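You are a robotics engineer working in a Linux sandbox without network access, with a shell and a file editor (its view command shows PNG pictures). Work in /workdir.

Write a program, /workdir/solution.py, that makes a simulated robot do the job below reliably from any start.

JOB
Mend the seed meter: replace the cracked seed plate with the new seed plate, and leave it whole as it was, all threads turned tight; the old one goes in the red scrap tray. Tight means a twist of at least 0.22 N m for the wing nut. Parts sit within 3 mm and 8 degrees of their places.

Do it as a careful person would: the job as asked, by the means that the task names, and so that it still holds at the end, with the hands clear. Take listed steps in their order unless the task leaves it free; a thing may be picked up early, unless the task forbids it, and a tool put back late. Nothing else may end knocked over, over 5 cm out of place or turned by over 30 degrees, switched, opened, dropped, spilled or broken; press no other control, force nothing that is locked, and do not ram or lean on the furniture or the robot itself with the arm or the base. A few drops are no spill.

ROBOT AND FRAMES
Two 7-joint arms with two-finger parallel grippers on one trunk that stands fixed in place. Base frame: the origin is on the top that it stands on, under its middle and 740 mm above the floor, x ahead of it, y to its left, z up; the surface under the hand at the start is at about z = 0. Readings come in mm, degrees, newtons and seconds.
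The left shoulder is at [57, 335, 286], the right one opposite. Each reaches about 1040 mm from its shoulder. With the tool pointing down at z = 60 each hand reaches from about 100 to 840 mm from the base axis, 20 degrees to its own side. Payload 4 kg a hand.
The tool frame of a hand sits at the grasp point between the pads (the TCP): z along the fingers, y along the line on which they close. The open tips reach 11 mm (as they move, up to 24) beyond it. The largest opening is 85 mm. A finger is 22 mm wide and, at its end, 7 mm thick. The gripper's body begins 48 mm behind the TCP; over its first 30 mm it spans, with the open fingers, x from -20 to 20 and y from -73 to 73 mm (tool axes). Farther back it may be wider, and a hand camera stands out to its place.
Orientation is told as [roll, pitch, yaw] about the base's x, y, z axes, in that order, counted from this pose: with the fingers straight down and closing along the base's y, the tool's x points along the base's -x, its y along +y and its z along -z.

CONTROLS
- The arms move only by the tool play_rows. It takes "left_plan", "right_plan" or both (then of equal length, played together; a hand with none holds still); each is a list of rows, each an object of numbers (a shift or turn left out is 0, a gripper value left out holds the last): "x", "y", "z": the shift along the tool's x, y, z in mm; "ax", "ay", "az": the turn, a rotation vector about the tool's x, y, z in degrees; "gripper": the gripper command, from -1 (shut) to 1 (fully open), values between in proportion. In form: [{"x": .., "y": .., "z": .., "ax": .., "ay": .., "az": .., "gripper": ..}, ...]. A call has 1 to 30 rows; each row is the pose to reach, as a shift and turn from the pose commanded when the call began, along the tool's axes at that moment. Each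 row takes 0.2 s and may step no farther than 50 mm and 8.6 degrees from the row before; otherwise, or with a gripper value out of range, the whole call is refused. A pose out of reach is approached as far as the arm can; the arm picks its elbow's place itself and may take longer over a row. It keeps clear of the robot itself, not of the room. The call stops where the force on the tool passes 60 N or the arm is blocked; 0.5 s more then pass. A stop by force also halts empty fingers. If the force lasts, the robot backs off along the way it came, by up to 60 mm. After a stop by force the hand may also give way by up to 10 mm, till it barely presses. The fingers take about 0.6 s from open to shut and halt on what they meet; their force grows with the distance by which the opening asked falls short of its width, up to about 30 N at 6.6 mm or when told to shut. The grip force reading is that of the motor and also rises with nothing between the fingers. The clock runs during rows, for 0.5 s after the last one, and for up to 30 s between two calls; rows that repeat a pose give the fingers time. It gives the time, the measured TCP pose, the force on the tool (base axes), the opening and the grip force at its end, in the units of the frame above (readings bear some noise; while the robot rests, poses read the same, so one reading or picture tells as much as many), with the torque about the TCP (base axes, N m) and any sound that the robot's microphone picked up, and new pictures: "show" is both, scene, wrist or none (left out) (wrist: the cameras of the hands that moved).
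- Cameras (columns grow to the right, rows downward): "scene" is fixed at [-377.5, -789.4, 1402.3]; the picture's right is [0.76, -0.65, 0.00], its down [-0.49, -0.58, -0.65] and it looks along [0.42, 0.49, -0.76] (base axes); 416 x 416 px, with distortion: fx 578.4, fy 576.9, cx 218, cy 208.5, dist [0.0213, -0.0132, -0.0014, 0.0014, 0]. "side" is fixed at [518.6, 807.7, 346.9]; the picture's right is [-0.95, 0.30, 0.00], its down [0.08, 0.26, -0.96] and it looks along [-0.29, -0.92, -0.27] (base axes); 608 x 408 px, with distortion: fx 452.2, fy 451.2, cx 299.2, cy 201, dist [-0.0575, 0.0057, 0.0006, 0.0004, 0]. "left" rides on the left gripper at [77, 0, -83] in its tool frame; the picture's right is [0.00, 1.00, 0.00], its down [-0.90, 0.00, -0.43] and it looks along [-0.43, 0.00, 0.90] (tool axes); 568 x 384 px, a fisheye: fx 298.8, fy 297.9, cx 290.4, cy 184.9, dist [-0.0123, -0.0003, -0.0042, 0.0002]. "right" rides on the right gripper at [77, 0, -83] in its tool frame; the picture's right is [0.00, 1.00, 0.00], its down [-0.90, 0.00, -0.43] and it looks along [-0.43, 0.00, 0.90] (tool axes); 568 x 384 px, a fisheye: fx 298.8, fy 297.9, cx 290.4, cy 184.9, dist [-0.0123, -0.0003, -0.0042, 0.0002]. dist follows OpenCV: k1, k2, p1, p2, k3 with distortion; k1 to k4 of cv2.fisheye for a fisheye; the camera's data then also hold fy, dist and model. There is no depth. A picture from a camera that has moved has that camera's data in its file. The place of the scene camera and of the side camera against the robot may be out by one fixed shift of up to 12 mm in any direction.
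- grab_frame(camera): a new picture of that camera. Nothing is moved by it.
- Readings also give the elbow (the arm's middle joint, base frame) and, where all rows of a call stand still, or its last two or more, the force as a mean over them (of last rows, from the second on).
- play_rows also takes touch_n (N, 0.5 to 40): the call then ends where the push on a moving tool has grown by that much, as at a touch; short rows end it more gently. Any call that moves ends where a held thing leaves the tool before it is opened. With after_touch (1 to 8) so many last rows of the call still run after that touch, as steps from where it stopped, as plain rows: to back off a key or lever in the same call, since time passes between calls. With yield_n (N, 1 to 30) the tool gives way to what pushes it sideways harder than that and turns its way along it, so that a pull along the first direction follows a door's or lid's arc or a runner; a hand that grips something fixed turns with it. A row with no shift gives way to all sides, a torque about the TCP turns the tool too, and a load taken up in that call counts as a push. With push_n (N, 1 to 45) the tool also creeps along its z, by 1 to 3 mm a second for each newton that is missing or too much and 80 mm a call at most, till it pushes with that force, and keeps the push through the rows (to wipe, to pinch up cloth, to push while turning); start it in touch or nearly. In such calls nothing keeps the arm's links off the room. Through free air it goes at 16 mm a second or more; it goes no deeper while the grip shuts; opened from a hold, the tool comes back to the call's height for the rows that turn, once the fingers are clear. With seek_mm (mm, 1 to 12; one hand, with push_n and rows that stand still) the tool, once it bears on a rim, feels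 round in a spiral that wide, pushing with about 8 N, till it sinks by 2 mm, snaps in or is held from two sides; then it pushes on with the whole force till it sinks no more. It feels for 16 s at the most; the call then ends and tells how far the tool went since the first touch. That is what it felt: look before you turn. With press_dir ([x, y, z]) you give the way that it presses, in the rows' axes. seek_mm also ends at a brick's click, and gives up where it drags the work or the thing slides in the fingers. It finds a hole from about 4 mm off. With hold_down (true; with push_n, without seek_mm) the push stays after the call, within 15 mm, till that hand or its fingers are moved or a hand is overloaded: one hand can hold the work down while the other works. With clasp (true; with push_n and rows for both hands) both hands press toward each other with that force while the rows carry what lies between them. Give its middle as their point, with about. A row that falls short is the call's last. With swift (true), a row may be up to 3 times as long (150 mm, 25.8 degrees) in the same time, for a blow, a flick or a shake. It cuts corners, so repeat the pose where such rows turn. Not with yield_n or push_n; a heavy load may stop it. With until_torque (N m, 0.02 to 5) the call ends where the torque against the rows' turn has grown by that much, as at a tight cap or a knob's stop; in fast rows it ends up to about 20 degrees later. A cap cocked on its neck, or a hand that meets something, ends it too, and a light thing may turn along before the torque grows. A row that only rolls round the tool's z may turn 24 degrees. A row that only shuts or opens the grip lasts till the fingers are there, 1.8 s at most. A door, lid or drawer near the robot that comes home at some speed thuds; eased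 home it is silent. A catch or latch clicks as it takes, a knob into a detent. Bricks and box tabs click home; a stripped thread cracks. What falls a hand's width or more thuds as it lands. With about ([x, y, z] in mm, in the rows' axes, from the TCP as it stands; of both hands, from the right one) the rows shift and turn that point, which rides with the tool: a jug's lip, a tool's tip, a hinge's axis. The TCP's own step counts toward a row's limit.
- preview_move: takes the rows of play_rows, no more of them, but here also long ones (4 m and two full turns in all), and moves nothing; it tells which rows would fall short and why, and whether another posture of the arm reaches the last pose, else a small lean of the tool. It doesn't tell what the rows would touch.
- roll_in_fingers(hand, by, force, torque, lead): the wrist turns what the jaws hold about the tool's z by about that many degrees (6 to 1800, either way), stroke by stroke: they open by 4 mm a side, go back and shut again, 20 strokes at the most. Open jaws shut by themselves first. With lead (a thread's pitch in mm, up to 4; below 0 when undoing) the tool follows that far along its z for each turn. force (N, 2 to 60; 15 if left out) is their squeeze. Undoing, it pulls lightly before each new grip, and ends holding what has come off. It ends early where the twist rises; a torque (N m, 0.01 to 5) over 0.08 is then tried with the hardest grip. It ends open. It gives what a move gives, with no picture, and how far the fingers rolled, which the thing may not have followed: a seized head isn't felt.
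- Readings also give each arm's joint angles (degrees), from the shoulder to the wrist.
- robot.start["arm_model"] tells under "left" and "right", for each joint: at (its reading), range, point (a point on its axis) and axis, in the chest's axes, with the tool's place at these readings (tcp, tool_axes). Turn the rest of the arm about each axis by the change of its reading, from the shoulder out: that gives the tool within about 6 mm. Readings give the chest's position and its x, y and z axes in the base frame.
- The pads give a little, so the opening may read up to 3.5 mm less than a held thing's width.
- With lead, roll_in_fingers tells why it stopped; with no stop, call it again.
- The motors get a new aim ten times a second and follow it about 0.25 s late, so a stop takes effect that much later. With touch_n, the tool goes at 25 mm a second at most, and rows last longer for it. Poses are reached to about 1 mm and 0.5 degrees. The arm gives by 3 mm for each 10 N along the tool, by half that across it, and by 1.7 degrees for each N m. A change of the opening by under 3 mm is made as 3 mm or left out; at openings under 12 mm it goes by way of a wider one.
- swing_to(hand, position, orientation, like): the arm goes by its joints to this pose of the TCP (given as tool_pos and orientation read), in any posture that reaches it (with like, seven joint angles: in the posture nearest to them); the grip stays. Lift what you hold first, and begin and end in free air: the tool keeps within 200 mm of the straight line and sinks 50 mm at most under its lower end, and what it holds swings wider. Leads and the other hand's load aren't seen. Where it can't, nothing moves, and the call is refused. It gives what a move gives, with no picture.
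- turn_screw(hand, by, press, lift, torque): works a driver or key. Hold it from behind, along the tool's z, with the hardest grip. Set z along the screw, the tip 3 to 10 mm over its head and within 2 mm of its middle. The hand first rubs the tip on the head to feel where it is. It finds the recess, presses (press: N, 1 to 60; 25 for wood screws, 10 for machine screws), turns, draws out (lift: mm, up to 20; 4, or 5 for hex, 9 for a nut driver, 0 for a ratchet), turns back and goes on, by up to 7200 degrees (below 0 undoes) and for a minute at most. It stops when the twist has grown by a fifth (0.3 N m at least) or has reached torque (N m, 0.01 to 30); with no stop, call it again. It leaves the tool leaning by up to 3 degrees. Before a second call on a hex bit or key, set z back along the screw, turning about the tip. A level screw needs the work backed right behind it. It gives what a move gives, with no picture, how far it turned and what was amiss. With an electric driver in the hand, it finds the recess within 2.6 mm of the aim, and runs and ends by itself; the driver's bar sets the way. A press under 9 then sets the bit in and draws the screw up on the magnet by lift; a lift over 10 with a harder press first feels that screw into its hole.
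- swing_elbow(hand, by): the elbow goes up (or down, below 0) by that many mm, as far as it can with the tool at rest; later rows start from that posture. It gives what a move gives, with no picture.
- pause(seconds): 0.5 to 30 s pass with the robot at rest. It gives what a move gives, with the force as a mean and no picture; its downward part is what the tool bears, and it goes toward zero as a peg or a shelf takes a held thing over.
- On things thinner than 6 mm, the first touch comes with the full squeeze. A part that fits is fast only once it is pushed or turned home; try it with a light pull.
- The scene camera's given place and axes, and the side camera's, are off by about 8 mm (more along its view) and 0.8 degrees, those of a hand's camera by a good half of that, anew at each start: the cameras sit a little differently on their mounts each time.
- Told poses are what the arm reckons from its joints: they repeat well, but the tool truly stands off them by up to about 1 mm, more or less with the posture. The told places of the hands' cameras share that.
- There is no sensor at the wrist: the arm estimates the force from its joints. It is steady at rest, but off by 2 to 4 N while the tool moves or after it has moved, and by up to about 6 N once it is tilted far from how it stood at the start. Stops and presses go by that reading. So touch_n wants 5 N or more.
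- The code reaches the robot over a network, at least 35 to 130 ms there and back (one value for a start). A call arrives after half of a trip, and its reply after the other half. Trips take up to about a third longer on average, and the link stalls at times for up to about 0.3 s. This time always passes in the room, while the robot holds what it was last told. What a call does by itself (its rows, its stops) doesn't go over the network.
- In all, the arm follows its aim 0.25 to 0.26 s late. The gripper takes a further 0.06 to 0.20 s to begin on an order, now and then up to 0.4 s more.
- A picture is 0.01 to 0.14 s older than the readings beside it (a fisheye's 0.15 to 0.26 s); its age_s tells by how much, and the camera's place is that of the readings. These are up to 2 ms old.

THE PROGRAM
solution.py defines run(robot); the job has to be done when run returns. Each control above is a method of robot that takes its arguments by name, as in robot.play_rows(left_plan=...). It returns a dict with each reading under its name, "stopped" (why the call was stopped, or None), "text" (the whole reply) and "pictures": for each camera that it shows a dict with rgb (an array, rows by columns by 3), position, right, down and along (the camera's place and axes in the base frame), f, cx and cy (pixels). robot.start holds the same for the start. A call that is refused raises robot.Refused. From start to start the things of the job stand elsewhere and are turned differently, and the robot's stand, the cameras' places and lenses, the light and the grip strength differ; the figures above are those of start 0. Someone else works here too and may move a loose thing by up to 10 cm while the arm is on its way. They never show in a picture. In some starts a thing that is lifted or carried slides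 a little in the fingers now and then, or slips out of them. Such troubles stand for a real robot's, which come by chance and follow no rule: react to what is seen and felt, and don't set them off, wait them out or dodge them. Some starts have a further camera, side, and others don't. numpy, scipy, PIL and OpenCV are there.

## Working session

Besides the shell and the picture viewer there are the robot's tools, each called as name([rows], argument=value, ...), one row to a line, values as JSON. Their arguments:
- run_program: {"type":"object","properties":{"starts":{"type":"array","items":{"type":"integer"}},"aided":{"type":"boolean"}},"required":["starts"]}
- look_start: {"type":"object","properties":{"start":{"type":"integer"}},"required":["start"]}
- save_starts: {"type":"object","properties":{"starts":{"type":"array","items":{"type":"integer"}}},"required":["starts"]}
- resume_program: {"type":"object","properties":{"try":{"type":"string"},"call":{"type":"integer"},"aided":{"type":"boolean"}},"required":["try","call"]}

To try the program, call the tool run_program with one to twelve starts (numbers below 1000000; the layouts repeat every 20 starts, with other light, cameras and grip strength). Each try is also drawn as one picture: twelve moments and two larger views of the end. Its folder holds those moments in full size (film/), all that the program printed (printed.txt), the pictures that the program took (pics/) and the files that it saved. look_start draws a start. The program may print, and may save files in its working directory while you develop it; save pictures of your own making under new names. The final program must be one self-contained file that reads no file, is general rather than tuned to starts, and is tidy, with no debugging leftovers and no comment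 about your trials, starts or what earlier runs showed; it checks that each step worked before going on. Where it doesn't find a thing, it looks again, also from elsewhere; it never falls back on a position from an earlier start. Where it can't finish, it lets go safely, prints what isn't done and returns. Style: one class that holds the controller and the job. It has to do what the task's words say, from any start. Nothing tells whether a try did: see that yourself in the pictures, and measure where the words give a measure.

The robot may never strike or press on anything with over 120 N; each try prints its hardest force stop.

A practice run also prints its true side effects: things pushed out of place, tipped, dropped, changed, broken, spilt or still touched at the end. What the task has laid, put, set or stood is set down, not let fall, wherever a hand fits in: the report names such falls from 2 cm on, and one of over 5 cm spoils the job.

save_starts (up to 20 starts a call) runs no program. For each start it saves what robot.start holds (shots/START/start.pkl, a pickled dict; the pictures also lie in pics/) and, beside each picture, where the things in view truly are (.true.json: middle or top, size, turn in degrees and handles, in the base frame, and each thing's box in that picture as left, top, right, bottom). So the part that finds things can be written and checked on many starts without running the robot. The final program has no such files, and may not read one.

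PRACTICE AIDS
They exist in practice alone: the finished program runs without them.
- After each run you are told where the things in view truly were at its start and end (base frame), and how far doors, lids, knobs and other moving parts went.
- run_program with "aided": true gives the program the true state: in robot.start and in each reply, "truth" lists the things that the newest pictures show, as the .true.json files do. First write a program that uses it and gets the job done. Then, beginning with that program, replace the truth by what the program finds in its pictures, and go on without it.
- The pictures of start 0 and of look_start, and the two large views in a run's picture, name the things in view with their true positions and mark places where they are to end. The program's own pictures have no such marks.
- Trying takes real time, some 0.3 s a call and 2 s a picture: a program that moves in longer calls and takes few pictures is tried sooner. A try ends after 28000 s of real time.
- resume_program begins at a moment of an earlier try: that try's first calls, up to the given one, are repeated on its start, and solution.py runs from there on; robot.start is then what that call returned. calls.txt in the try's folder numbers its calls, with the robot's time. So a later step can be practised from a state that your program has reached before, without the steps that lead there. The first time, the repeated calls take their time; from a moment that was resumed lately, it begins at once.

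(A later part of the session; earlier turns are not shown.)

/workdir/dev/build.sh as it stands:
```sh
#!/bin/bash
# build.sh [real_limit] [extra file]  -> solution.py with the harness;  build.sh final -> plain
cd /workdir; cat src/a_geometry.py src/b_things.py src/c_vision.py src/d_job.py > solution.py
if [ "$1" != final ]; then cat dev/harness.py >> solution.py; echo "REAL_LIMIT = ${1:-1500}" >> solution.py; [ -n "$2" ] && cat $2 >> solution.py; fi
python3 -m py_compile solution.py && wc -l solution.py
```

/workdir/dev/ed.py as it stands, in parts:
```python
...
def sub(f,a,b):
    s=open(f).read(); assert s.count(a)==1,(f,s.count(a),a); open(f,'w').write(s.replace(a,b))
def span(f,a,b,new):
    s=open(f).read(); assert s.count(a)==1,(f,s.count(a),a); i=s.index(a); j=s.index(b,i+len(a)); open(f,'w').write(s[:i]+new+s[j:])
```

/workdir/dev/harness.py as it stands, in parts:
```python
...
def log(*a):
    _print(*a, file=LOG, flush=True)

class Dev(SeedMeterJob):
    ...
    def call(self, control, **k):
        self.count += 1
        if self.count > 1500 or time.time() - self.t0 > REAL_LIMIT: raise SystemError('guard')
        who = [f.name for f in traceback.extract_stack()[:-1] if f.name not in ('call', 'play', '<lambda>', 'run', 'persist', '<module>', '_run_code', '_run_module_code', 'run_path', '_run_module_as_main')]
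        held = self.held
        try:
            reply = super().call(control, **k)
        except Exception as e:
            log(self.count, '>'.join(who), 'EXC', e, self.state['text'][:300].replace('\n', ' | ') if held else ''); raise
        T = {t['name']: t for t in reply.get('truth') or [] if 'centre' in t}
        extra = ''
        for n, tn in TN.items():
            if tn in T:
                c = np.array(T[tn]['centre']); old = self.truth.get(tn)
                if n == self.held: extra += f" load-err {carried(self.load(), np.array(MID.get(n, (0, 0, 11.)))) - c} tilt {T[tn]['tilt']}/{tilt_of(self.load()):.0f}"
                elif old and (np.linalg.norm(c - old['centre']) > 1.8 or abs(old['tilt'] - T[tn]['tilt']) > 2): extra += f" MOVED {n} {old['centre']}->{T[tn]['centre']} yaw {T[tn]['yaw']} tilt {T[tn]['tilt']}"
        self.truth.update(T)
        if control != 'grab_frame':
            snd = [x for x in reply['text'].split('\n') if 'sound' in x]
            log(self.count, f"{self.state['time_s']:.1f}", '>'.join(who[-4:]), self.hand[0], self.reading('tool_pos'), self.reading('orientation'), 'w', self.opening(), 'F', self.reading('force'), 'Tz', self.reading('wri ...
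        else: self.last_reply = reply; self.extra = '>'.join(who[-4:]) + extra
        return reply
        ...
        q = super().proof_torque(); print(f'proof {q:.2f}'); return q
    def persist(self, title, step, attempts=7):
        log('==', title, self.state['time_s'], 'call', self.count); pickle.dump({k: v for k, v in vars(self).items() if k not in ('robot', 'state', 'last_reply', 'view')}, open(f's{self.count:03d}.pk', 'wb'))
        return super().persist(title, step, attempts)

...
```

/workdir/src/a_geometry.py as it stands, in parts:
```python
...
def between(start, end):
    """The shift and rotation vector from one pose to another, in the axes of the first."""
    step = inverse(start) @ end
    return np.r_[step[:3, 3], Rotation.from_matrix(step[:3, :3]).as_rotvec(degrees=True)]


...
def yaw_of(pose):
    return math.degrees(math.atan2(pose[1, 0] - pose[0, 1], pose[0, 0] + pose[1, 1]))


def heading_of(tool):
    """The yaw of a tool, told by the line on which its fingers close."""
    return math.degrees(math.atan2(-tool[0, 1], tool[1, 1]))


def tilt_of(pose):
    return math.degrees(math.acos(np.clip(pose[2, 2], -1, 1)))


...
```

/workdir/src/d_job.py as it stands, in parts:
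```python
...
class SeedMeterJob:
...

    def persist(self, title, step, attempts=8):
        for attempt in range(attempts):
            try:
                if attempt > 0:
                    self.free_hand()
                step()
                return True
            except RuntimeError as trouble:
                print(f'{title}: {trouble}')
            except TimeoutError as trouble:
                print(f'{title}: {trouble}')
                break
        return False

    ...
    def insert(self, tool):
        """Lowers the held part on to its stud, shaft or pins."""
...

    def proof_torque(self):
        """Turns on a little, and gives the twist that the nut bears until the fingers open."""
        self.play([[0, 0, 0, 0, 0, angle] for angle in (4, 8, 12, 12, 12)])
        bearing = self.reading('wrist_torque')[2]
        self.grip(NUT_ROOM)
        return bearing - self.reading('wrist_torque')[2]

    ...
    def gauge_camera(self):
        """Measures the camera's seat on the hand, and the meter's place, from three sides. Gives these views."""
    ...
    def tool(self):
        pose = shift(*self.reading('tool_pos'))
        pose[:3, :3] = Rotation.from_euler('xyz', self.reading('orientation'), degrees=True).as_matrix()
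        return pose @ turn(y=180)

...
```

```bash
cd /workdir; sed -n 421,900p src/d_job.py
```

```text
        place, options = self.places[name], []
        for pick, width, cover in grips_on(THINGS[name], place):
            lift = max(0.0, self.overlaps(pick, width)[0] + 0.5)
            if lift > cover + 2.5:
                continue
            pick = shift(z=lift) @ pick
            hold = inverse(pick) @ place
            upright, askew = righting_pitch(hold)
            cost = (6 * max(0.0, lift + 4 - cover) + lean_of(pick) / 2 + self.crowding(pick, width)
                    + abs(wrapped(heading_of(pick) - heading_of(self.tool()))) / 30
                    + (20 if cover > 4 else 0))
            least = 1.5 * (abs(upright - np.clip(upright, -40, 80)) + askew)
            options += [SimpleNamespace(hand=hand, pick=pick, width=width, hold=hold, least=least,
                                        cost=cost + self.strain(hand, pick) + 25 * (hand != self.hand))
                        for hand in self.arms]
        best, lowest = None, np.inf
        for option in sorted(options, key=lambda option: option.cost + option.least)[:60]:
            if option.cost + option.least < lowest:
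                cost = option.cost + self.best_goal(name, goals, option, lowest - option.cost).cost
                if cost < lowest:
                    best, lowest = option, cost
        if best is None:
            self.lost.add(name)
            raise RuntimeError(f'no way is seen to take the {name}')
        return best

    def best_goal(self, name, goals, grip, limit=np.inf):
        """The easiest goal for a part in this grip; failing those, a spot on the bench."""
        offers = [] if goals in (None, self.parking_goals) else goals(name, grip.hold)
        detour = 200 if goals not in (None, self.parking_goals) else 0
        if detour < limit:
            offers += [(tool, cost + detour, put)
                       for tool, cost, put in self.parking_goals(name, grip.hold, grip.width)]
        best = SimpleNamespace(cost=limit, tool=None, put=None)
        for tool, cost, put in sorted(offers, key=lambda offer: offer[1]):
            if cost >= best.cost:
                break
            cost += self.carry_cost(grip.hand, grip.pick, tool)
            if cost < best.cost:
                lifted = [at_height(pose, max(pose[2, 3], CARRY + 24)) for pose in (grip.pick, tool)]
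                cost += self.crowding(tool, grip.width) + max(
                    self.crowding(pose, grip.width) for pose in way_between(*lifted, 3)) / 4
            if cost < best.cost:
                best = SimpleNamespace(cost=cost, tool=tool, put=put)
        return best

    def reachable_goal(self, goals):
        """The best goal for the held part; a steep one only if the arm says that it can follow."""
        self.map_room(self.held)
        grip = SimpleNamespace(hand=self.hand, pick=self.tool(), hold=self.hold, width=round(self.width))
        for _ in range(12):
            goal = self.best_goal(self.held, goals, grip)
            if goal.tool is None:
                break
            if lean_of(goal.tool) <= STEEP or self.is_in_reach(
                    [self.raised(straightened(goal.tool)), self.raised(goal.tool), goal.tool]):
                return goal
            self.failed_poses += [goal.tool] * 3
        raise RuntimeError(f'no place is seen for the {self.held}')

    def carry_cost(self, hand, start, end):
        turned = abs(wrapped(heading_of(end) - heading_of(start)))
        if turned > 130 or abs(self.posture(hand, end)[1][6] - self.posture(hand, start)[1][6]) > 130:
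            return np.inf
        on_the_way = self.strain(hand, at_height(straightened(end), CRUISE)) if lean_of(end) > STEEP else 0
        return self.strain(hand, end) + on_the_way + turned / 8

    def map_room(self, name=None):
        """Maps what is in the hand's way, other than this part, and where the part could be parked."""
        things = [(THINGS[other].shape, pose) for other, pose in self.places.items() if other != name]
        self.relief = relief_map(things + self.fixtures, self.clutter)
        self.spots = self.free_spots(name) if name else []

    def overlaps(self, tool, width):
        """How deep the hand would be in each layer of the relief."""
        points = carried(tool, hand_points(width))
        return (map_values(self.relief, points) - points[:, 2:]).max(axis=0)

    def crowding(self, tool, width):
        """A cost for how near the hand comes to other things, and for having failed at this pose before."""
        touching, close, near = self.overlaps(tool, width).clip(0, 6)
        failures = sum(is_near(at_height(tool, 0), at_height(failed, 0), 12, 12) for failed in self.failed_poses)
        return 100 * touching + 2.5 * close + 1.5 * near + 40 * failures

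    # ------------------------------------------------------------ seeing

    def look(self):
        picture = self.call('grab_frame', camera=self.hand)['pictures'][self.hand]
        self.view = mounted(make_view(picture, self.tool(), self.opening()), self.mounts.get(self.hand, np.eye(4)))
        return self.view

    def look_round(self, place, height=210):
        """Three views from above the place, with the camera on different sides."""
        self.travel(self.lookout(place, height), 85, upright_elbow=True)
        views = []
        for roll in (-115, 230, -115):
            self.twist(roll, settle=2)
            views.append(self.look())
        return views

    def wide_views(self):
        arm = self.arms[self.hand]
        for azimuth in (45, 5, 80, -30):
            self.travel(shift(*arm.shoulder[:2]) @ turn(z=arm.sense * azimuth)
                        @ tool_pose((360, 0, 450), -45 * arm.sense, 20), 85)
            yield self.look()

    def known(self, name):
        """The other things whose places are trusted."""
        return {other: self.load() if other == self.held else pose for other, pose in self.places.items()
                if other != name and (other not in self.lost or other == self.held)}

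    def others(self, name):
        return [(THINGS[other].shape, pose) for other, pose in self.known(name).items()]

    def chart(self, views):
        """Maps the bare bench, and what stands on it besides the things of the job."""
        covered = np.zeros_like(self.bare)
        for view in views:
            bare, in_sight = bench_map(view, view.masks['bench'])
            self.bare |= bare > 0.5
            covered |= in_sight & ~hidden_cells(view, self.others(None), 14)
        self.clutter = room_map(covered & ~self.bare)

    def note(self, name, match):
        merit, pose = match
        if merit < FAIR_MATCH or (merit < GOOD_MATCH and not (name in PARTS and self.is_seated(name, pose))):
            return False
        self.places[name] = pose
        self.lost.discard(name)
        return True

    def track(self, views, name):
        """Looks for the thing close to where it should be."""
        item, guess, others = THINGS[name], self.places[name], self.others(name)
        match = best_of(fine_pose(views, item, guess @ twin, (3, 3, 1.5, 1.5, 1.5, 5), others)
                        for twin in item.twins)
        if match[0] < 0.8:
            merit, pose = best_of(poses_about(views, item, carried(guess, item.middle), yaws_of(item, guess),
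                                              False, others))
            match = best_of([match, (merit - 0.05, pose)])
        return self.note(name, match)

    def sightings(self, views, name, loose):
        """Points about which the views show the thing's colour: on the bench or, if loose, on anything."""
        item = THINGS[name]
        coats = [(carried(pose, shape.points), colour) for other, pose in self.known(name).items()
                 for shape, colour in THINGS[other].coats]
        if not loose:
            return patches(views, item, coats, item.middle[2:], np.where(self.clutter > 5, 100, -1), 3)
        self.map_room()
        tops = grown(self.relief[::2, ::2, 0] * (self.clutter > 5), int(item.patch[1] / BENCH_CELL))
        near = np.linalg.norm((BENCH_GRID - views[0].tool[:3, 3])[..., :2], axis=2) < 230
        return patches(views, item, coats, range(8, 100, 8), np.where(near & (self.clutter > 5), tops + 28, -1))

    def locate(self, views, name):
        """Looks for the thing in all of the pictures. One picture will only do for a thing that stands on the bench."""
        item, others, loose = THINGS[name], self.others(name), len(views) > 1

        def best_about(middle, rests):
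            return best_of((merit * plausibility(item, pose, others + self.fixtures, self.clutter), pose)
                           for merit, pose in poses_about(views, item, middle, rests, loose, others))

        match, middles = (0.0, None), self.sightings(views, name, loose)
        for middle in middles + ([carried(self.seat(name), item.middle)] if loose else []):
            if match[0] < 0.8:
                match = best_of([match, best_about(middle, yaws_of(item, shift()) + (item.tipped if loose else []))])
        if loose and 0 < match[0] < 0.8:
            rests = [turn(*angles) @ at_origin(match[1]) for angles in itertools.product(range(-20, 21, 10), repeat=3)]
            match = best_of([match, best_about(carried(match[1], item.middle), rests)])
        return self.note(name, match)

    def discover(self, name, views=()):
        """Finds a thing that stands on the bench, in these views or from high above. Gives the view that showed it."""
        for view in itertools.chain(views, self.wide_views()):
            if self.locate([view], name):
                return view
        raise RuntimeError(f'the {name} is nowhere to be seen')

    def find(self, name):
        """Finds a part however it lies: from above its last place, and then from wherever its colour shows."""
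        self.lost.add(name)
        sighted = (shift(*middle) for view in self.wide_views() for middle in self.sightings([view], name, False)[:2])
        for place in itertools.chain([self.places[name]], sighted):
            if self.search(name, place):
                if math.dist(self.places[name][:2, 3], self.tool()[:2, 3]) < 110 or self.search(name, self.places[name]):
                    return
        raise RuntimeError(f'the {name} is nowhere to be seen')

    def search(self, name, place):
        """Looks round the place for the part, and for the parked ones that it may have knocked."""
        views = self.look_round(place)
        near = [other for other in self.known(name) if other in PARTS and not self.is_seated(other)
                and math.dist(self.places[other][:2, 3], self.tool()[:2, 3]) < 170]
        knocked = [other for other in near if not self.track(views, other)]
        self.lost.update([name, *knocked])
        found = self.locate(views, name)
        for other in knocked:
            self.locate(views, other)
        return found

    def track_meter(self, view):
        merit, pose = fine_pose([view], THINGS['meter'], self.places['meter'], (1.5, 1.5, 0.5, 0.02, 0.02, 0.3),
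                                self.others('meter'))
        if merit > FAIR_MATCH:
            self.places['meter'] = pose

    def gauge_camera(self):
        """Measures the camera's seat on the hand, and the meter's place, from three sides. Gives these views."""
        meter, first, fits = self.places['meter'], not self.mounts, []
        views = self.look_round(meter, CRUISE)

        def scene(numbers):
            pose = shift(*numbers[6:8]) @ start @ turn(z=numbers[8])
            parts = [(THINGS[name].shape, pose @ THINGS[name].seat) for name in ('old plate', 'brush', 'cone')]
            parts = parts if first else self.others('meter')
            return [(mounted(view, motion(numbers[:6])), THINGS['meter'].shape, pose, parts) for view in views]

        for yaw in range(0, 360, 90 if first else 360):
            start = shift(*meter[:2, 3]) @ turn(z=yaw_of(meter) + yaw)
            numbers, share = fit_edges(scene, (4, 4, 6, 0.5, 0.5, 0.5, 10, 10, 3), (14, 10, 7, 5, 3, 2, 1.5, 1.5))
            view, _, pose, _ = scene(numbers)[-1]
            brush = fine_pose([view], THINGS['brush'], pose @ THINGS['brush'].seat, RESTING)[0] if first else 0
            fits.append((share + brush, share, motion(numbers[:6]), pose))
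        _, share, mount, pose = best_of(fits)
        if share < GOOD_MATCH:
            raise RuntimeError('the pictures of the meter do not agree')
        self.mounts[self.hand], self.places['meter'] = mount, pose
        self.view = mounted(self.view, mount)
        return [mounted(view, mount) for view in views]

    def look_at_load(self):
        """Measures how the held part sits in the fingers now."""
        view, item, others = self.look(), THINGS[self.held], self.others(self.held)
        guess = self.load()
        merit, pose = fine_pose([view], item, guess, (0.3, 0.3, 0.3, 0.3, 0.5, 0.5), others, view.tool, (2, 1.5, 1.5))
        if merit < 0.8 or not is_near(guess, pose, 0.4, 1):
            leaning = [nudged(guess, (0, 0, 0, 0, angle, 0), view.tool) for angle in range(-30, 31, 5)]
            slides = offset_grid(14, 2, view.tool[:3, 0], view.tool[:3, 2])
            merit, pose = best_of(fine_pose([view], item, start, (3, 1, 3, 1.5, 5, 3), others, view.tool)
                                  for start in [pose, *rough_poses([view], item, leaning, slides, others, 8)])
        if merit > 0.5:
            self.hold = inverse(view.tool) @ pose

    def load(self):
        return self.tool() @ self.hold

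    def load_points(self):
        return carried(self.load(), THINGS[self.held].shape.points)

    # ------------------------------------------------------------ the arms

    def arm_sizes(self, hand):
        model = self.state['arm_model'][hand]
        points = np.array(model['point']) + self.state['chest position']
        tcp = np.array(model['tcp']) + self.state['chest position']
        upper, fore, wrist = np.linalg.norm(np.diff([points[1], points[3], points[5], tcp], axis=0), axis=1)
        return SimpleNamespace(shoulder=np.r_[points[0, :2], points[1, 2]], upper=upper, fore=fore, wrist=wrist,
                               sense=float(np.sign(model['axis'][0][2])))

    def posture(self, hand, pose):
        """The wrist's distance from the shoulder, and roughly the joint angles with the elbow up."""
        arm = self.arms[hand]
        x, y, z = pose[:3, 3] - arm.wrist * pose[:3, 2] - arm.shoulder
        distance, azimuth = math.hypot(x, y, z), math.atan2(y, x)
        span = min(max(distance, 200), arm.upper + arm.fore - 1)
        bend = math.acos((span ** 2 - arm.upper ** 2 - arm.fore ** 2) / (2 * arm.upper * arm.fore))
        lean = math.acos(z / distance) - math.acos((arm.upper ** 2 + span ** 2 - arm.fore ** 2) / (2 * arm.upper * span))
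        outward = pose[0, 2] * math.cos(azimuth) + pose[1, 2] * math.sin(azimuth)
        flex = math.acos(min(1.0, outward * math.sin(lean + bend) + pose[2, 2] * math.cos(lean + bend)))
        roll = math.radians(wrapped(heading_of(pose) - math.degrees(azimuth) - 180))
        return distance, [math.degrees(angle) for angle in (arm.sense * azimuth, lean, 0, bend, 0, flex, arm.sense * roll)]

    def strain(self, hand, pose):
        """A cost for working at this pose and up to cruising height; infinite where the arm cannot."""
        near, joints = self.posture(hand, pose)
        far = self.posture(hand, at_height(pose, max(pose[2, 3], CRUISE)))[0]
        if min(near, far) < 255 or max(near, far) > 724 or joints[5] > 110 or abs(joints[6]) > 160:
            return np.inf
        return max(0, 285 - near) + max(0, far - 690) / 1.5 + max(0, abs(joints[6]) - 125) / 3

    def free_yaw(self, hand, place):
        """The tool's yaw over this place at which the wrist is in the middle of its range."""
        x, y, _ = place[:3, 3] - self.arms[hand].shoulder
        return math.degrees(math.atan2(y, x)) + 180

    def over(self, place, nearest, farthest, height, yaw):
        """A tool pose at this height, as near above the place as the arm's reach allows."""
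        shoulder = self.arms[self.hand].shoulder[:2]
        reach = place[:2, 3] - shoulder
        return tool_pose((*(shoulder + unit(reach) * np.clip(np.linalg.norm(reach), nearest, farthest)), height), yaw)

    def lookout(self, place, height):
        """A pose above the place, or as much nearer the meter as the hand needs to turn round freely."""
        self.map_room()
        for share in np.linspace(0, 1, 11):
            spot = shift(*((1 - share) * place[:2, 3] + share * self.places['meter'][:2, 3]))
            pose = self.over(spot, 240, 640, height, self.free_yaw(self.hand, spot))
            if all(self.overlaps(pose @ turn(z=roll), 63)[2] < -15 for roll in range(-120, 121, 30)):
                break
        return pose

    def aloft(self, pose):
        return self.over(pose, 350, 350, HIGH, heading_of(pose))

    def parked(self):
        arm = self.arms[self.hand]
        return shift(*arm.shoulder[:2]) @ turn(z=-85 * arm.sense) @ tool_pose((300, 0, HIGH), 180 - 90 * arm.sense)

    def use(self, hand):
        if hand != self.hand:
            self.rise()
            self.move(self.aloft(self.tool()))
            self.swing(self.parked())
            self.hand = hand
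        if hand not in self.mounts:
            self.gauge_camera()

    def rise(self):
        if self.tool()[2, 3] < CRUISE - 5:
            self.move(at_height(self.tool(), CRUISE))
        if lean_of(self.tool()) > STEEP:
            self.move(straightened(self.tool()))

    def travel(self, goal, opening, upright_elbow=False):
        """Takes the empty hand to the goal, clear of everything, and lets it come to rest."""
        above = at_height(goal, max(goal[2, 3], CRUISE))
        if upright_elbow or not is_near(at_height(self.tool(), 0), at_height(goal, 0), 12, 12):
            self.rise()
            joints, wanted = self.reading('joint angles'), self.posture(self.hand, above)[1]
            twisted = abs(joints[2]) > (10 if upright_elbow else 40) or abs(joints[6] - wanted[6]) > 70
            if self.tool()[2, 3] > HIGH - 20:
                self.swing(goal if goal[2, 3] > HIGH else self.aloft(goal))
            elif goal[2, 3] > HIGH or not self.is_straight_way(self.tool(), above) or twisted and (
                    abs(joints[2]) > 60 or math.dist(self.tool()[:2, 3], goal[:2, 3]) > 120):
                self.move(self.aloft(self.tool()))
                self.swing(goal if goal[2, 3] > HIGH else self.aloft(goal))
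            elif twisted:
                self.swing(above)
            if goal[2, 3] < above[2, 3] and not is_near(self.tool(), above, 4, 4):
                self.move(above, opening=opening)
        self.move(goal, opening=opening, settle=2)

    def is_straight_way(self, start, end):
        self.map_room()
        return all(np.isfinite(self.strain(self.hand, pose)) and self.overlaps(pose, 63)[1] < 0
                   for pose in way_between(start, end, 7))

    # ------------------------------------------------------------ the controls

    def call(self, control, **arguments):
        if self.state['time_s'] > self.deadline:
            raise TimeoutError('the time is up')
        try:
            reply = getattr(self.robot, control)(**arguments)
        except self.robot.Refused as refusal:
            raise RuntimeError(f'{control} was refused: {refusal}') from None
        self.state.update(reply)
        if self.held and (self.opening() < self.width - 8 or 'left the tool' in (reply.get('stopped') or '')):
            name, self.held = self.held, None
            self.places[name] = self.load()
            self.fallen.add(name)
            raise RuntimeError(f'the {name} slipped out of the fingers')
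        return reply

    def reading(self, name):
        return np.array(self.state[f'{self.hand}_{name}'], float)

    def opening(self):
        return float(self.reading('gripper_width'))

    def tool(self):
        pose = shift(*self.reading('tool_pos'))
        pose[:3, :3] = Rotation.from_euler('xyz', self.reading('orientation'), degrees=True).as_matrix()
        return pose @ turn(y=180)

    def rows(self, steps, opening=None):
        """The hand's plan for steps that are each a shift and a rotation vector."""
        rows = [dict(zip(('x', 'y', 'z', 'ax', 'ay', 'az'), map(float, step))) for step in steps]
        if opening is not None:
            rows[0]['gripper'] = float(np.clip(opening / 42.5 - 1, -1, 1))
        return {f'{self.hand}_plan': rows}

    def play(self, steps, opening=None, **options):
        """Plays the steps, and tells whether they were stopped."""
        return bool(self.call('play_rows', **self.rows(steps, opening), **options)['stopped'])

    def is_in_reach(self, poses):
        steps = [between(self.tool(), pose) for pose in poses]
        return 'every row is in reach' in self.call('preview_move', **self.rows(steps))['text']

    def grip(self, opening):
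        self.play([np.zeros(6)] * 2, opening)

    def twist(self, angle, rise=0.0, opening=None, settle=0, **options):
        """Sets the fingers, then rolls the tool clockwise about its axis while it rises."""
        count = math.ceil(abs(angle) / 22.6)
        shares = np.minimum(np.arange(0 if opening is not None else 1, count + settle + 1) / count, 1)
        return self.play([[0, 0, -rise * share, 0, 0, angle * share] for share in shares], opening, **options)

    def move(self, goal, pace=45.0, settle=0, opening=None, **options):
        """Goes straight to the goal by rows of pace mm. A touch, if asked for, ends it early."""
        for _ in range(4):
            step = between(self.tool(), goal)
            count = max(1, math.ceil(np.linalg.norm(step[:3]) / pace), math.ceil(np.linalg.norm(step[3:]) / 8))
            shares = np.minimum(np.arange(1, count + settle + 1) / count, 1)[:30]
            stopped = self.play(shares[:, None] * step, opening, **options)
            if (stopped and 'touch_n' in options) or (shares[-1] == 1 and is_near(self.tool(), goal, 6, 4)):
                return
            if stopped:
                break
        self.failed_poses.append(goal)
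        raise RuntimeError(f'the {self.hand} hand did not get where it was sent')

    def swing(self, goal):
        """Goes by the joints to the goal, with the elbow up."""
        angles = Rotation.from_matrix((goal @ turn(y=180))[:3, :3]).as_euler('xyz', degrees=True)
        self.call('swing_to', hand=self.hand, position=goal[:3, 3].tolist(), orientation=angles.tolist(),
                  like=self.posture(self.hand, goal)[1])


def run(robot):
    SeedMeterJob(robot).run()
```

```bash
cd /workdir; cat dev/p1.py dev/off.py dev/ed.py dev/lg.sh dev/show.py dev/drops.py dev/dropset.py; ls v | head -30
```

```text
# plans on the drop set
import sys; sys.path.insert(0,'dev')
from off import *
k,n=int(sys.argv[1]),int(sys.argv[2]); by={}
for name,fs in drops(): by.setdefault(os.path.dirname(fs[0]),[]).append((name,fs))
for folder in sorted(by)[k::n]:
    found={}
    for name,fs in by[folder]:
        c=f'v/cache_{folder[-2:].strip("t")}_{fs[0][-7:-4]}.pk'; found[name]=pickle.load(open(c,'rb'))
        j=job_at(lview(fs[0])); t0=time.time()
        for o in ('nut','cone','brush','old plate'):      # earlier victims count as gone
            if o!=name and o in j.lost: j.places.pop(o)
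        j.places[name]=found[name]; j.lost=set()
        goals=j.seat_goals if name=='new plate' else j.tray_goals if name=='old plate' else j.parking_goals
        try: p=j.plan(name,goals)
        except RuntimeError as e: print(name,fs[0][14:-4],'NONE',e,(found[name][:3,3]-j.places['meter'][:3,3]).round(),round(tilt_of(found[name]))); continue
        g=j.best_goal(name,goals,p)
        print(name,fs[0][14:-4],f"tilt {tilt_of(found[name]):.0f} {p.hand[0]} w{p.width:.0f} pitch {math.degrees(math.asin(p.pick[2,0])):.0f} c {p.cost:.0f} | {g.put.__name__} pitch {math.degrees(math.asin(g.tool[2,0])):.0f} tilt {tilt_of(g.tool@p.hold):.0f} drop {carried(g.tool@p.hold,THINGS[name].shape.points)[:,2].min():.0f} c {g.cost:.0f} {time.time()-t0:.0f}s",flush=True)
# offline job object from pickled looks
import sys; sys.path.insert(0,'/workdir/dev')
import lib
from lib import *; from dropset import *
exec(source('d_job'),lib.__dict__); SeedMeterJob=lib.SeedMeterJob
import os
class R: start=lib._s
_charts={}
def job_at(view):
    j=SeedMeterJob(R); d=view.data; folder=os.path.dirname(view.name)
    if folder not in _charts:
        vs=[lview(f) for f in sorted(glob.glob(folder+'/p*.pkl'))[:5]]; j.places=dict(vs[-1].data['places'])
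        j.chart([mounted(v,vs[-1].data['mount']) for v in vs[:4]]); _charts[folder]=(j.bare,j.clutter)
    j.bare,j.clutter=_charts[folder]; j.places=dict(d['places']); j.lost=set(d['lost']); j.view=view; j.mounts={'left':d['mount']}
    j.tool=lambda: view.tool
    return j
A,B,C,D,H='src/a_geometry.py','src/b_things.py','src/c_vision.py','src/d_job.py','dev/harness.py'
def sub(f,a,b):
    s=open(f).read(); assert s.count(a)==1,(f,s.count(a),a); open(f,'w').write(s.replace(a,b))
def span(f,a,b,new):
    s=open(f).read(); assert s.count(a)==1,(f,s.count(a),a); i=s.index(a); j=s.index(b,i+len(a)); open(f,'w').write(s[:i]+new+s[j:])
#!/bin/bash
# lg.sh try from to : log lines between two call numbers
awk -v a=$2 -v b=$3 '{ if ($1 ~ /^[0-9]+$/) n=$1; if (n>=a && n<=b) print }' runs/$1/log.txt | sed -e 's/  */ /g' -e 's/\[ /[/g' -e 's/ \]/]/g' -e 's/take_off>//; s/bring>//; s/look_at_load>look_at_load/lal/; s/>look>look//; s/array//g' | cut -c1-${4:-250}
# show.py out cols scale try:call ...   raw pictures from harness pickles
import sys, pickle, numpy as np, cv2
out, cols, sc = sys.argv[1], int(sys.argv[2]), float(sys.argv[3]); ims=[]
for a in sys.argv[4:]:
    t,c = a.split(':'); p = pickle.load(open(f'runs/{t}/p{int(c):03d}.pkl','rb'))
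    im = cv2.resize(p['pic']['rgb'][:,:,::-1].copy(), None, fx=sc, fy=sc, interpolation=cv2.INTER_CUBIC); cv2.putText(im,a,(5,15),0,0.5,(255,255,255),1); ims.append(im)
while len(ims)%cols: ims.append(ims[0]*0)
cv2.imwrite(out, np.vstack([np.hstack(ims[i:i+cols]) for i in range(0,len(ims),cols)]))

class Drops(Dev):
    def true_pose(self, name):
        t = self.truth[TN[name]]; yaw = t['yaw'] + {'brush': 90, 'nut': 0, 'cone': 0}.get(name, -90)
        return shift(*t['centre']) @ turn(z=yaw) @ shift(*-np.array(MID.get(name, (0, 0, 11.))))
    def run(self):
        rng = np.random.default_rng(int(self.state['left_tool_pos'][0] * 10))
        self.survey()
        r = self.robot.preview_move(left_plan=[dict(x=0, z=50, ay=60), dict(z=900), dict(x=300, az=170)]); log('PREVIEW', {k: v for k, v in r.items() if k not in ('pictures', 'truth')})
        r = self.robot.preview_move(left_plan=[dict(x=0, z=50, ay=20), dict(z=20)]); log('PREVIEW', {k: v for k, v in r.items() if k not in ('pictures', 'truth')})
        for name in ('nut', 'cone', 'brush', 'old plate', 'new plate'):
            for k in range(3):
                try:
                    if name == 'nut' and k == 0: self.unscrew_nut()
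                    else:
                        plan = self.plan(name, [(self.places[name], 0)])
                        if plan.hand != self.hand: break
                        self.travel(shift(z=LOOK) @ plan.pick, THINGS[name].room); self.look(); self.grasp(name, plan.pick); self.lift(name)
                    here = self.load(); m = self.places['meter'][:3, 3]
                    d = here[:3, 3] - m; d[2] = 0
                    way = unit(d) if np.linalg.norm(d) > 90 else turn(z=rng.choice([-1, 1]) * rng.uniform(50, 120))[:3, 0]
                    far = rng.uniform(0, 130) if np.linalg.norm(d) < 90 else rng.uniform(-np.linalg.norm(d), 10)
                    tilt = turn(*rng.normal(0, 6, 2), 0)
                    end = shift(*(here[:3, 3] + far * way + [0, 0, 8])) @ tilt @ shift(*-here[:3, 3]) @ self.tool()
                    self.held = None
                    step = between(self.tool(), end); n = max(3, math.ceil(abs(far) / 20))
                    rows = [dict(zip(('x', 'y', 'z', 'ax', 'ay', 'az'), map(float, step * min(i, n + 1) / n))) for i in range(1, n + 4)]
                    rows[n - 1]['gripper'] = 0.8
                    self.call('play_rows', left_plan=rows)
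                    self.lost.add(name); self.places[name] = end @ self.hold
                    self.move(at_height(self.tool(), 210), opening=85)
                    self.travel(self.lookout(self.places[name], 210, 0), 85, upright_elbow=True)
                    calls = []
                    for a in (0, -110, 220):
                        if a: self.twist(a); self.move(self.tool(), settle=1)
                        self.look(); calls.append(self.count)
                    self.twist(-110)
                    t = self.truth[TN[name]]
                    log('DROP', name, calls, 'from', (self.places[name][:3, 3] - m).round(), 'to', (t['centre'] - m).round(), 'yaw', t['yaw'], 'tilt', t['tilt'])
                    if t['tilt'] > 4 or (name == 'nut' and t['centre'][2] > 70 and False): break
                    self.places[name] = self.true_pose(name); self.lost.discard(name)
                except RuntimeError as e:
                    log('TROUBLE', name, e); self.held = None
                    self.grip(80); self.move(at_height(self.tool(), 210)); break

def run(robot):
    job = Drops(robot)
    try: job.run()
    except SystemError: print('GUARD')
    except Exception: print(traceback.format_exc()[-900:])
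import re, glob
TN = {'nut': 'wing nut', 'cone': 'hub cone', 'brush': 'cut-off brush', 'new plate': 'seed plate', 'old plate': 'cracked seed plate', 'tray': 'red scrap tray'}
MID = {'nut': (0, 0, 11), 'cone': (0, 0, 10), 'brush': (-12.5, 0, 7), 'tray': (0, 0, 12.5)}
def drops(pattern='runs/012_*'):
    out=[]
    for d in sorted(glob.glob(pattern)):
        for l in open(d+'/log.txt'):
            m=re.match(r'DROP (.*) \[(\d+), (\d+), (\d+)\]',l)
            if m: out.append((m[1],[f'{d}/p{int(c):03d}.pkl' for c in m.groups()[1:]]))
    return out
a.png
b.png
cache_0_059.pk
cache_0_079.pk
cache_0_098.pk
cache_0_117.pk
cache_10_060.pk
cache_10_079.pk
cache_10_099.pk
cache_10_118.pk
cache_11_059.pk
cache_11_077.pk
cache_11_095.pk
cache_11_114.pk
cache_11_134.pk
cache_14_059.pk
cache_14_078.pk
cache_14_098.pk
cache_14_118.pk
cache_14_138.pk
cache_14_158.pk
cache_14_178.pk
cache_14_197.pk
cache_16_058.pk
cache_16_076.pk
cache_16_096.pk
cache_16_134.pk
cache_16_154.pk
cache_1_059.pk
cache_1_078.pk
```

```bash
cd /workdir; python3 - <<'E'
import sys; sys.path.insert(0,'dev')
from ed import *
sub(H,"        if control != 'grab_frame':\n","        if control == 'preview_move': log(self.count, 'PREVIEW', reply['text'][:260].replace('\\n', ' | '))\n        elif control != 'grab_frame':\n")
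span(H,"    def gauge_camera(self):","    def proof_torque",'''    def gauge_camera(self):
        v = super().gauge_camera(); log('   gauge', between(np.eye(4), self.mounts[self.hand]), self.places['meter'][:3, 3], f"{yaw_of(self.places['meter']):.2f}"); return v
    def plan(self, name, goals):
        t = time.process_time(); p = super().plan(name, goals); log('   plan', name, p.hand, 'pick', p.pick[:3, 3], round(heading_of(p.pick)), 'pitch', round(math.degrees(math.asin(p.pick[2, 0]))), 'w', p.width, f'cost {p.cost:.0f} cpu {time.process_time() - t:.1f}'); return p
    def reachable_goal(self, goals):
        g = super().reachable_goal(goals); log('   goal', self.held, g.put.__name__, g.tool[:3, 3], round(heading_of(g.tool)), 'pitch', round(math.degrees(math.asin(g.tool[2, 0]))), f'tilt {tilt_of(g.tool @ self.hold):.0f} cost {g.cost:.0f}'); return g
''')
sub(H,"attempts=7","attempts=8")
sub(H,"""log('==', title, self.state['time_s'], 'call', self.count); pickle.dump({k: v for k, v in vars(self).items() if k not in ('robot', 'state', 'last_reply', 'view')}, open(f's{self.count:03d}.pk', 'wb'))""","""log('==', title, self.state['time_s'], 'call', self.count); pickle.dump({k: v for k, v in vars(self).items() if k not in ('robot', 'state', 'last_reply', 'view', 'relief', 'fixtures')}, open(f's{self.count:03d}.pk', 'wb'))""")
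E
dev/build.sh 1500
```

```text
1599 solution.py
```

run_program(starts=[0,5,10], aided=true)

```text
start 0: the program ran to its end; ended at 510 s after 273 calls; force stops 0; side effects: none; picture: runs/013_start0/film.png
truly, at the start (base frame, mm): seed plate middle [243.0, 304.0, 11.0], turned 145.0 degrees; cut-off brush middle [355.0, 50.0, 51.0], turned -90.0 degrees; hub cone middle [290.0, 50.0, 68.0], turned -90.0 degrees; wing nut middle [290.0, 50.0, 89.0], turned -90.0 degrees; cracked seed plate middle [290.0, 50.0, 47.0], turned -90.0 degrees; red scrap tray top [310.0, -240.0, 4.0], turned -90.0 degrees; leaflet middle [601.0, -11.0, 133.0], turned -91.0 degrees; red scrap tray middle [310.0, -240.0, 13.0], turned -90.0 degrees
truly, at the end (base frame, mm): seed plate middle [290.0, 50.0, 47.0], turned 150.0 degrees; cut-off brush middle [354.0, 49.0, 51.0], turned -90.0 degrees; hub cone middle [290.0, 50.0, 68.0], turned -91.0 degrees; wing nut middle [290.0, 50.0, 89.0], turned -78.0 degrees; cracked seed plate middle [312.0, -239.0, 15.0], turned -90.0 degrees; red scrap tray top [310.0, -240.0, 4.0], turned -90.0 degrees; red scrap tray middle [310.0, -240.0, 13.0], turned -90.0 degrees
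proof 0.21
proof 0.35
proof 0.39
proof 0.80
The seed meter is mended.
sim 509.6 real 1321 calls 273

start 5: the program ran to its end; ended at 497 s after 250 calls; force stops 0; side effects: none; picture: runs/013_start5/film.png
truly, at the start (base frame, mm): seed plate middle [328.0, 414.0, 11.0], turned 171.0 degrees; cut-off brush middle [355.0, 50.0, 51.0], turned -90.0 degrees; hub cone middle [290.0, 50.0, 68.0], turned -90.0 degrees; wing nut middle [290.0, 50.0, 89.0], turned -90.0 degrees; cracked seed plate middle [290.0, 50.0, 47.0], turned -90.0 degrees; red scrap tray top [310.0, -240.0, 4.0], turned -90.0 degrees; leaflet middle [548.0, -14.0, 133.0], turned -97.0 degrees; red scrap tray middle [310.0, -240.0, 13.0], turned -90.0 degrees
truly, at the end (base frame, mm): seed plate middle [290.0, 49.0, 47.0], turned 149.0 degrees; cut-off brush middle [355.0, 49.0, 51.0], turned -90.0 degrees; hub cone middle [291.0, 50.0, 68.0], turned -90.0 degrees; wing nut middle [290.0, 50.0, 89.0], turned -10.0 degrees; cracked seed plate middle [311.0, -242.0, 15.0], turned -91.0 degrees; red scrap tray top [310.0, -240.0, 4.0], turned -90.0 degrees; leaflet middle [548.0, -14.0, 133.0], turned -97.0 degrees
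proof 0.31
proof 0.27
proof 0.62
The seed meter is mended.
sim 497.1 real 1282 calls 250

start 10: the program ran to its end; ended at 591 s after 310 calls; force stops 0; side effects: none; picture: runs/013_start10/film.png
truly, at the start (base frame, mm): seed plate middle [217.0, 289.0, 11.0], turned 101.0 degrees; cut-off brush middle [355.0, 50.0, 51.0], turned -90.0 degrees; hub cone middle [290.0, 50.0, 68.0], turned -90.0 degrees; wing nut middle [290.0, 50.0, 89.0], turned -90.0 degrees; cracked seed plate middle [290.0, 50.0, 47.0], turned -90.0 degrees; red scrap tray top [310.0, -240.0, 4.0], turned -90.0 degrees; leaflet middle [552.0, 163.0, 133.0], turned -72.0 degrees; red scrap tray middle [310.0, -240.0, 13.0], turned -90.0 degrees; oil bottle middle [665.0, -450.0, 109.0], turned -84.0 degrees
truly, at the end (base frame, mm): seed plate middle [290.0, 50.0, 47.0], turned 90.0 degrees; cut-off brush middle [354.0, 50.0, 51.0], turned -90.0 degrees; hub cone middle [290.0, 49.0, 68.0], turned -89.0 degrees; wing nut middle [290.0, 50.0, 89.0], turned 158.0 degrees; cracked seed plate middle [312.0, -242.0, 15.0], turned -90.0 degrees; red scrap tray top [310.0, -240.0, 4.0], turned -90.0 degrees; leaflet middle [552.0, 163.0, 133.0], turned -72.0 degrees; red scrap tray middle [310.0, -240.0, 13.0], turned -90.0 degrees
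fit the cone: the cone slipped out of the fingers
proof 0.36
proof 0.41
proof 0.74
check the work: the new plate is not in its place
check the work: the new plate is not in its place
check the work: the new plate is not in its place
GUARD
sim 590.7 real 1502 calls 311
```

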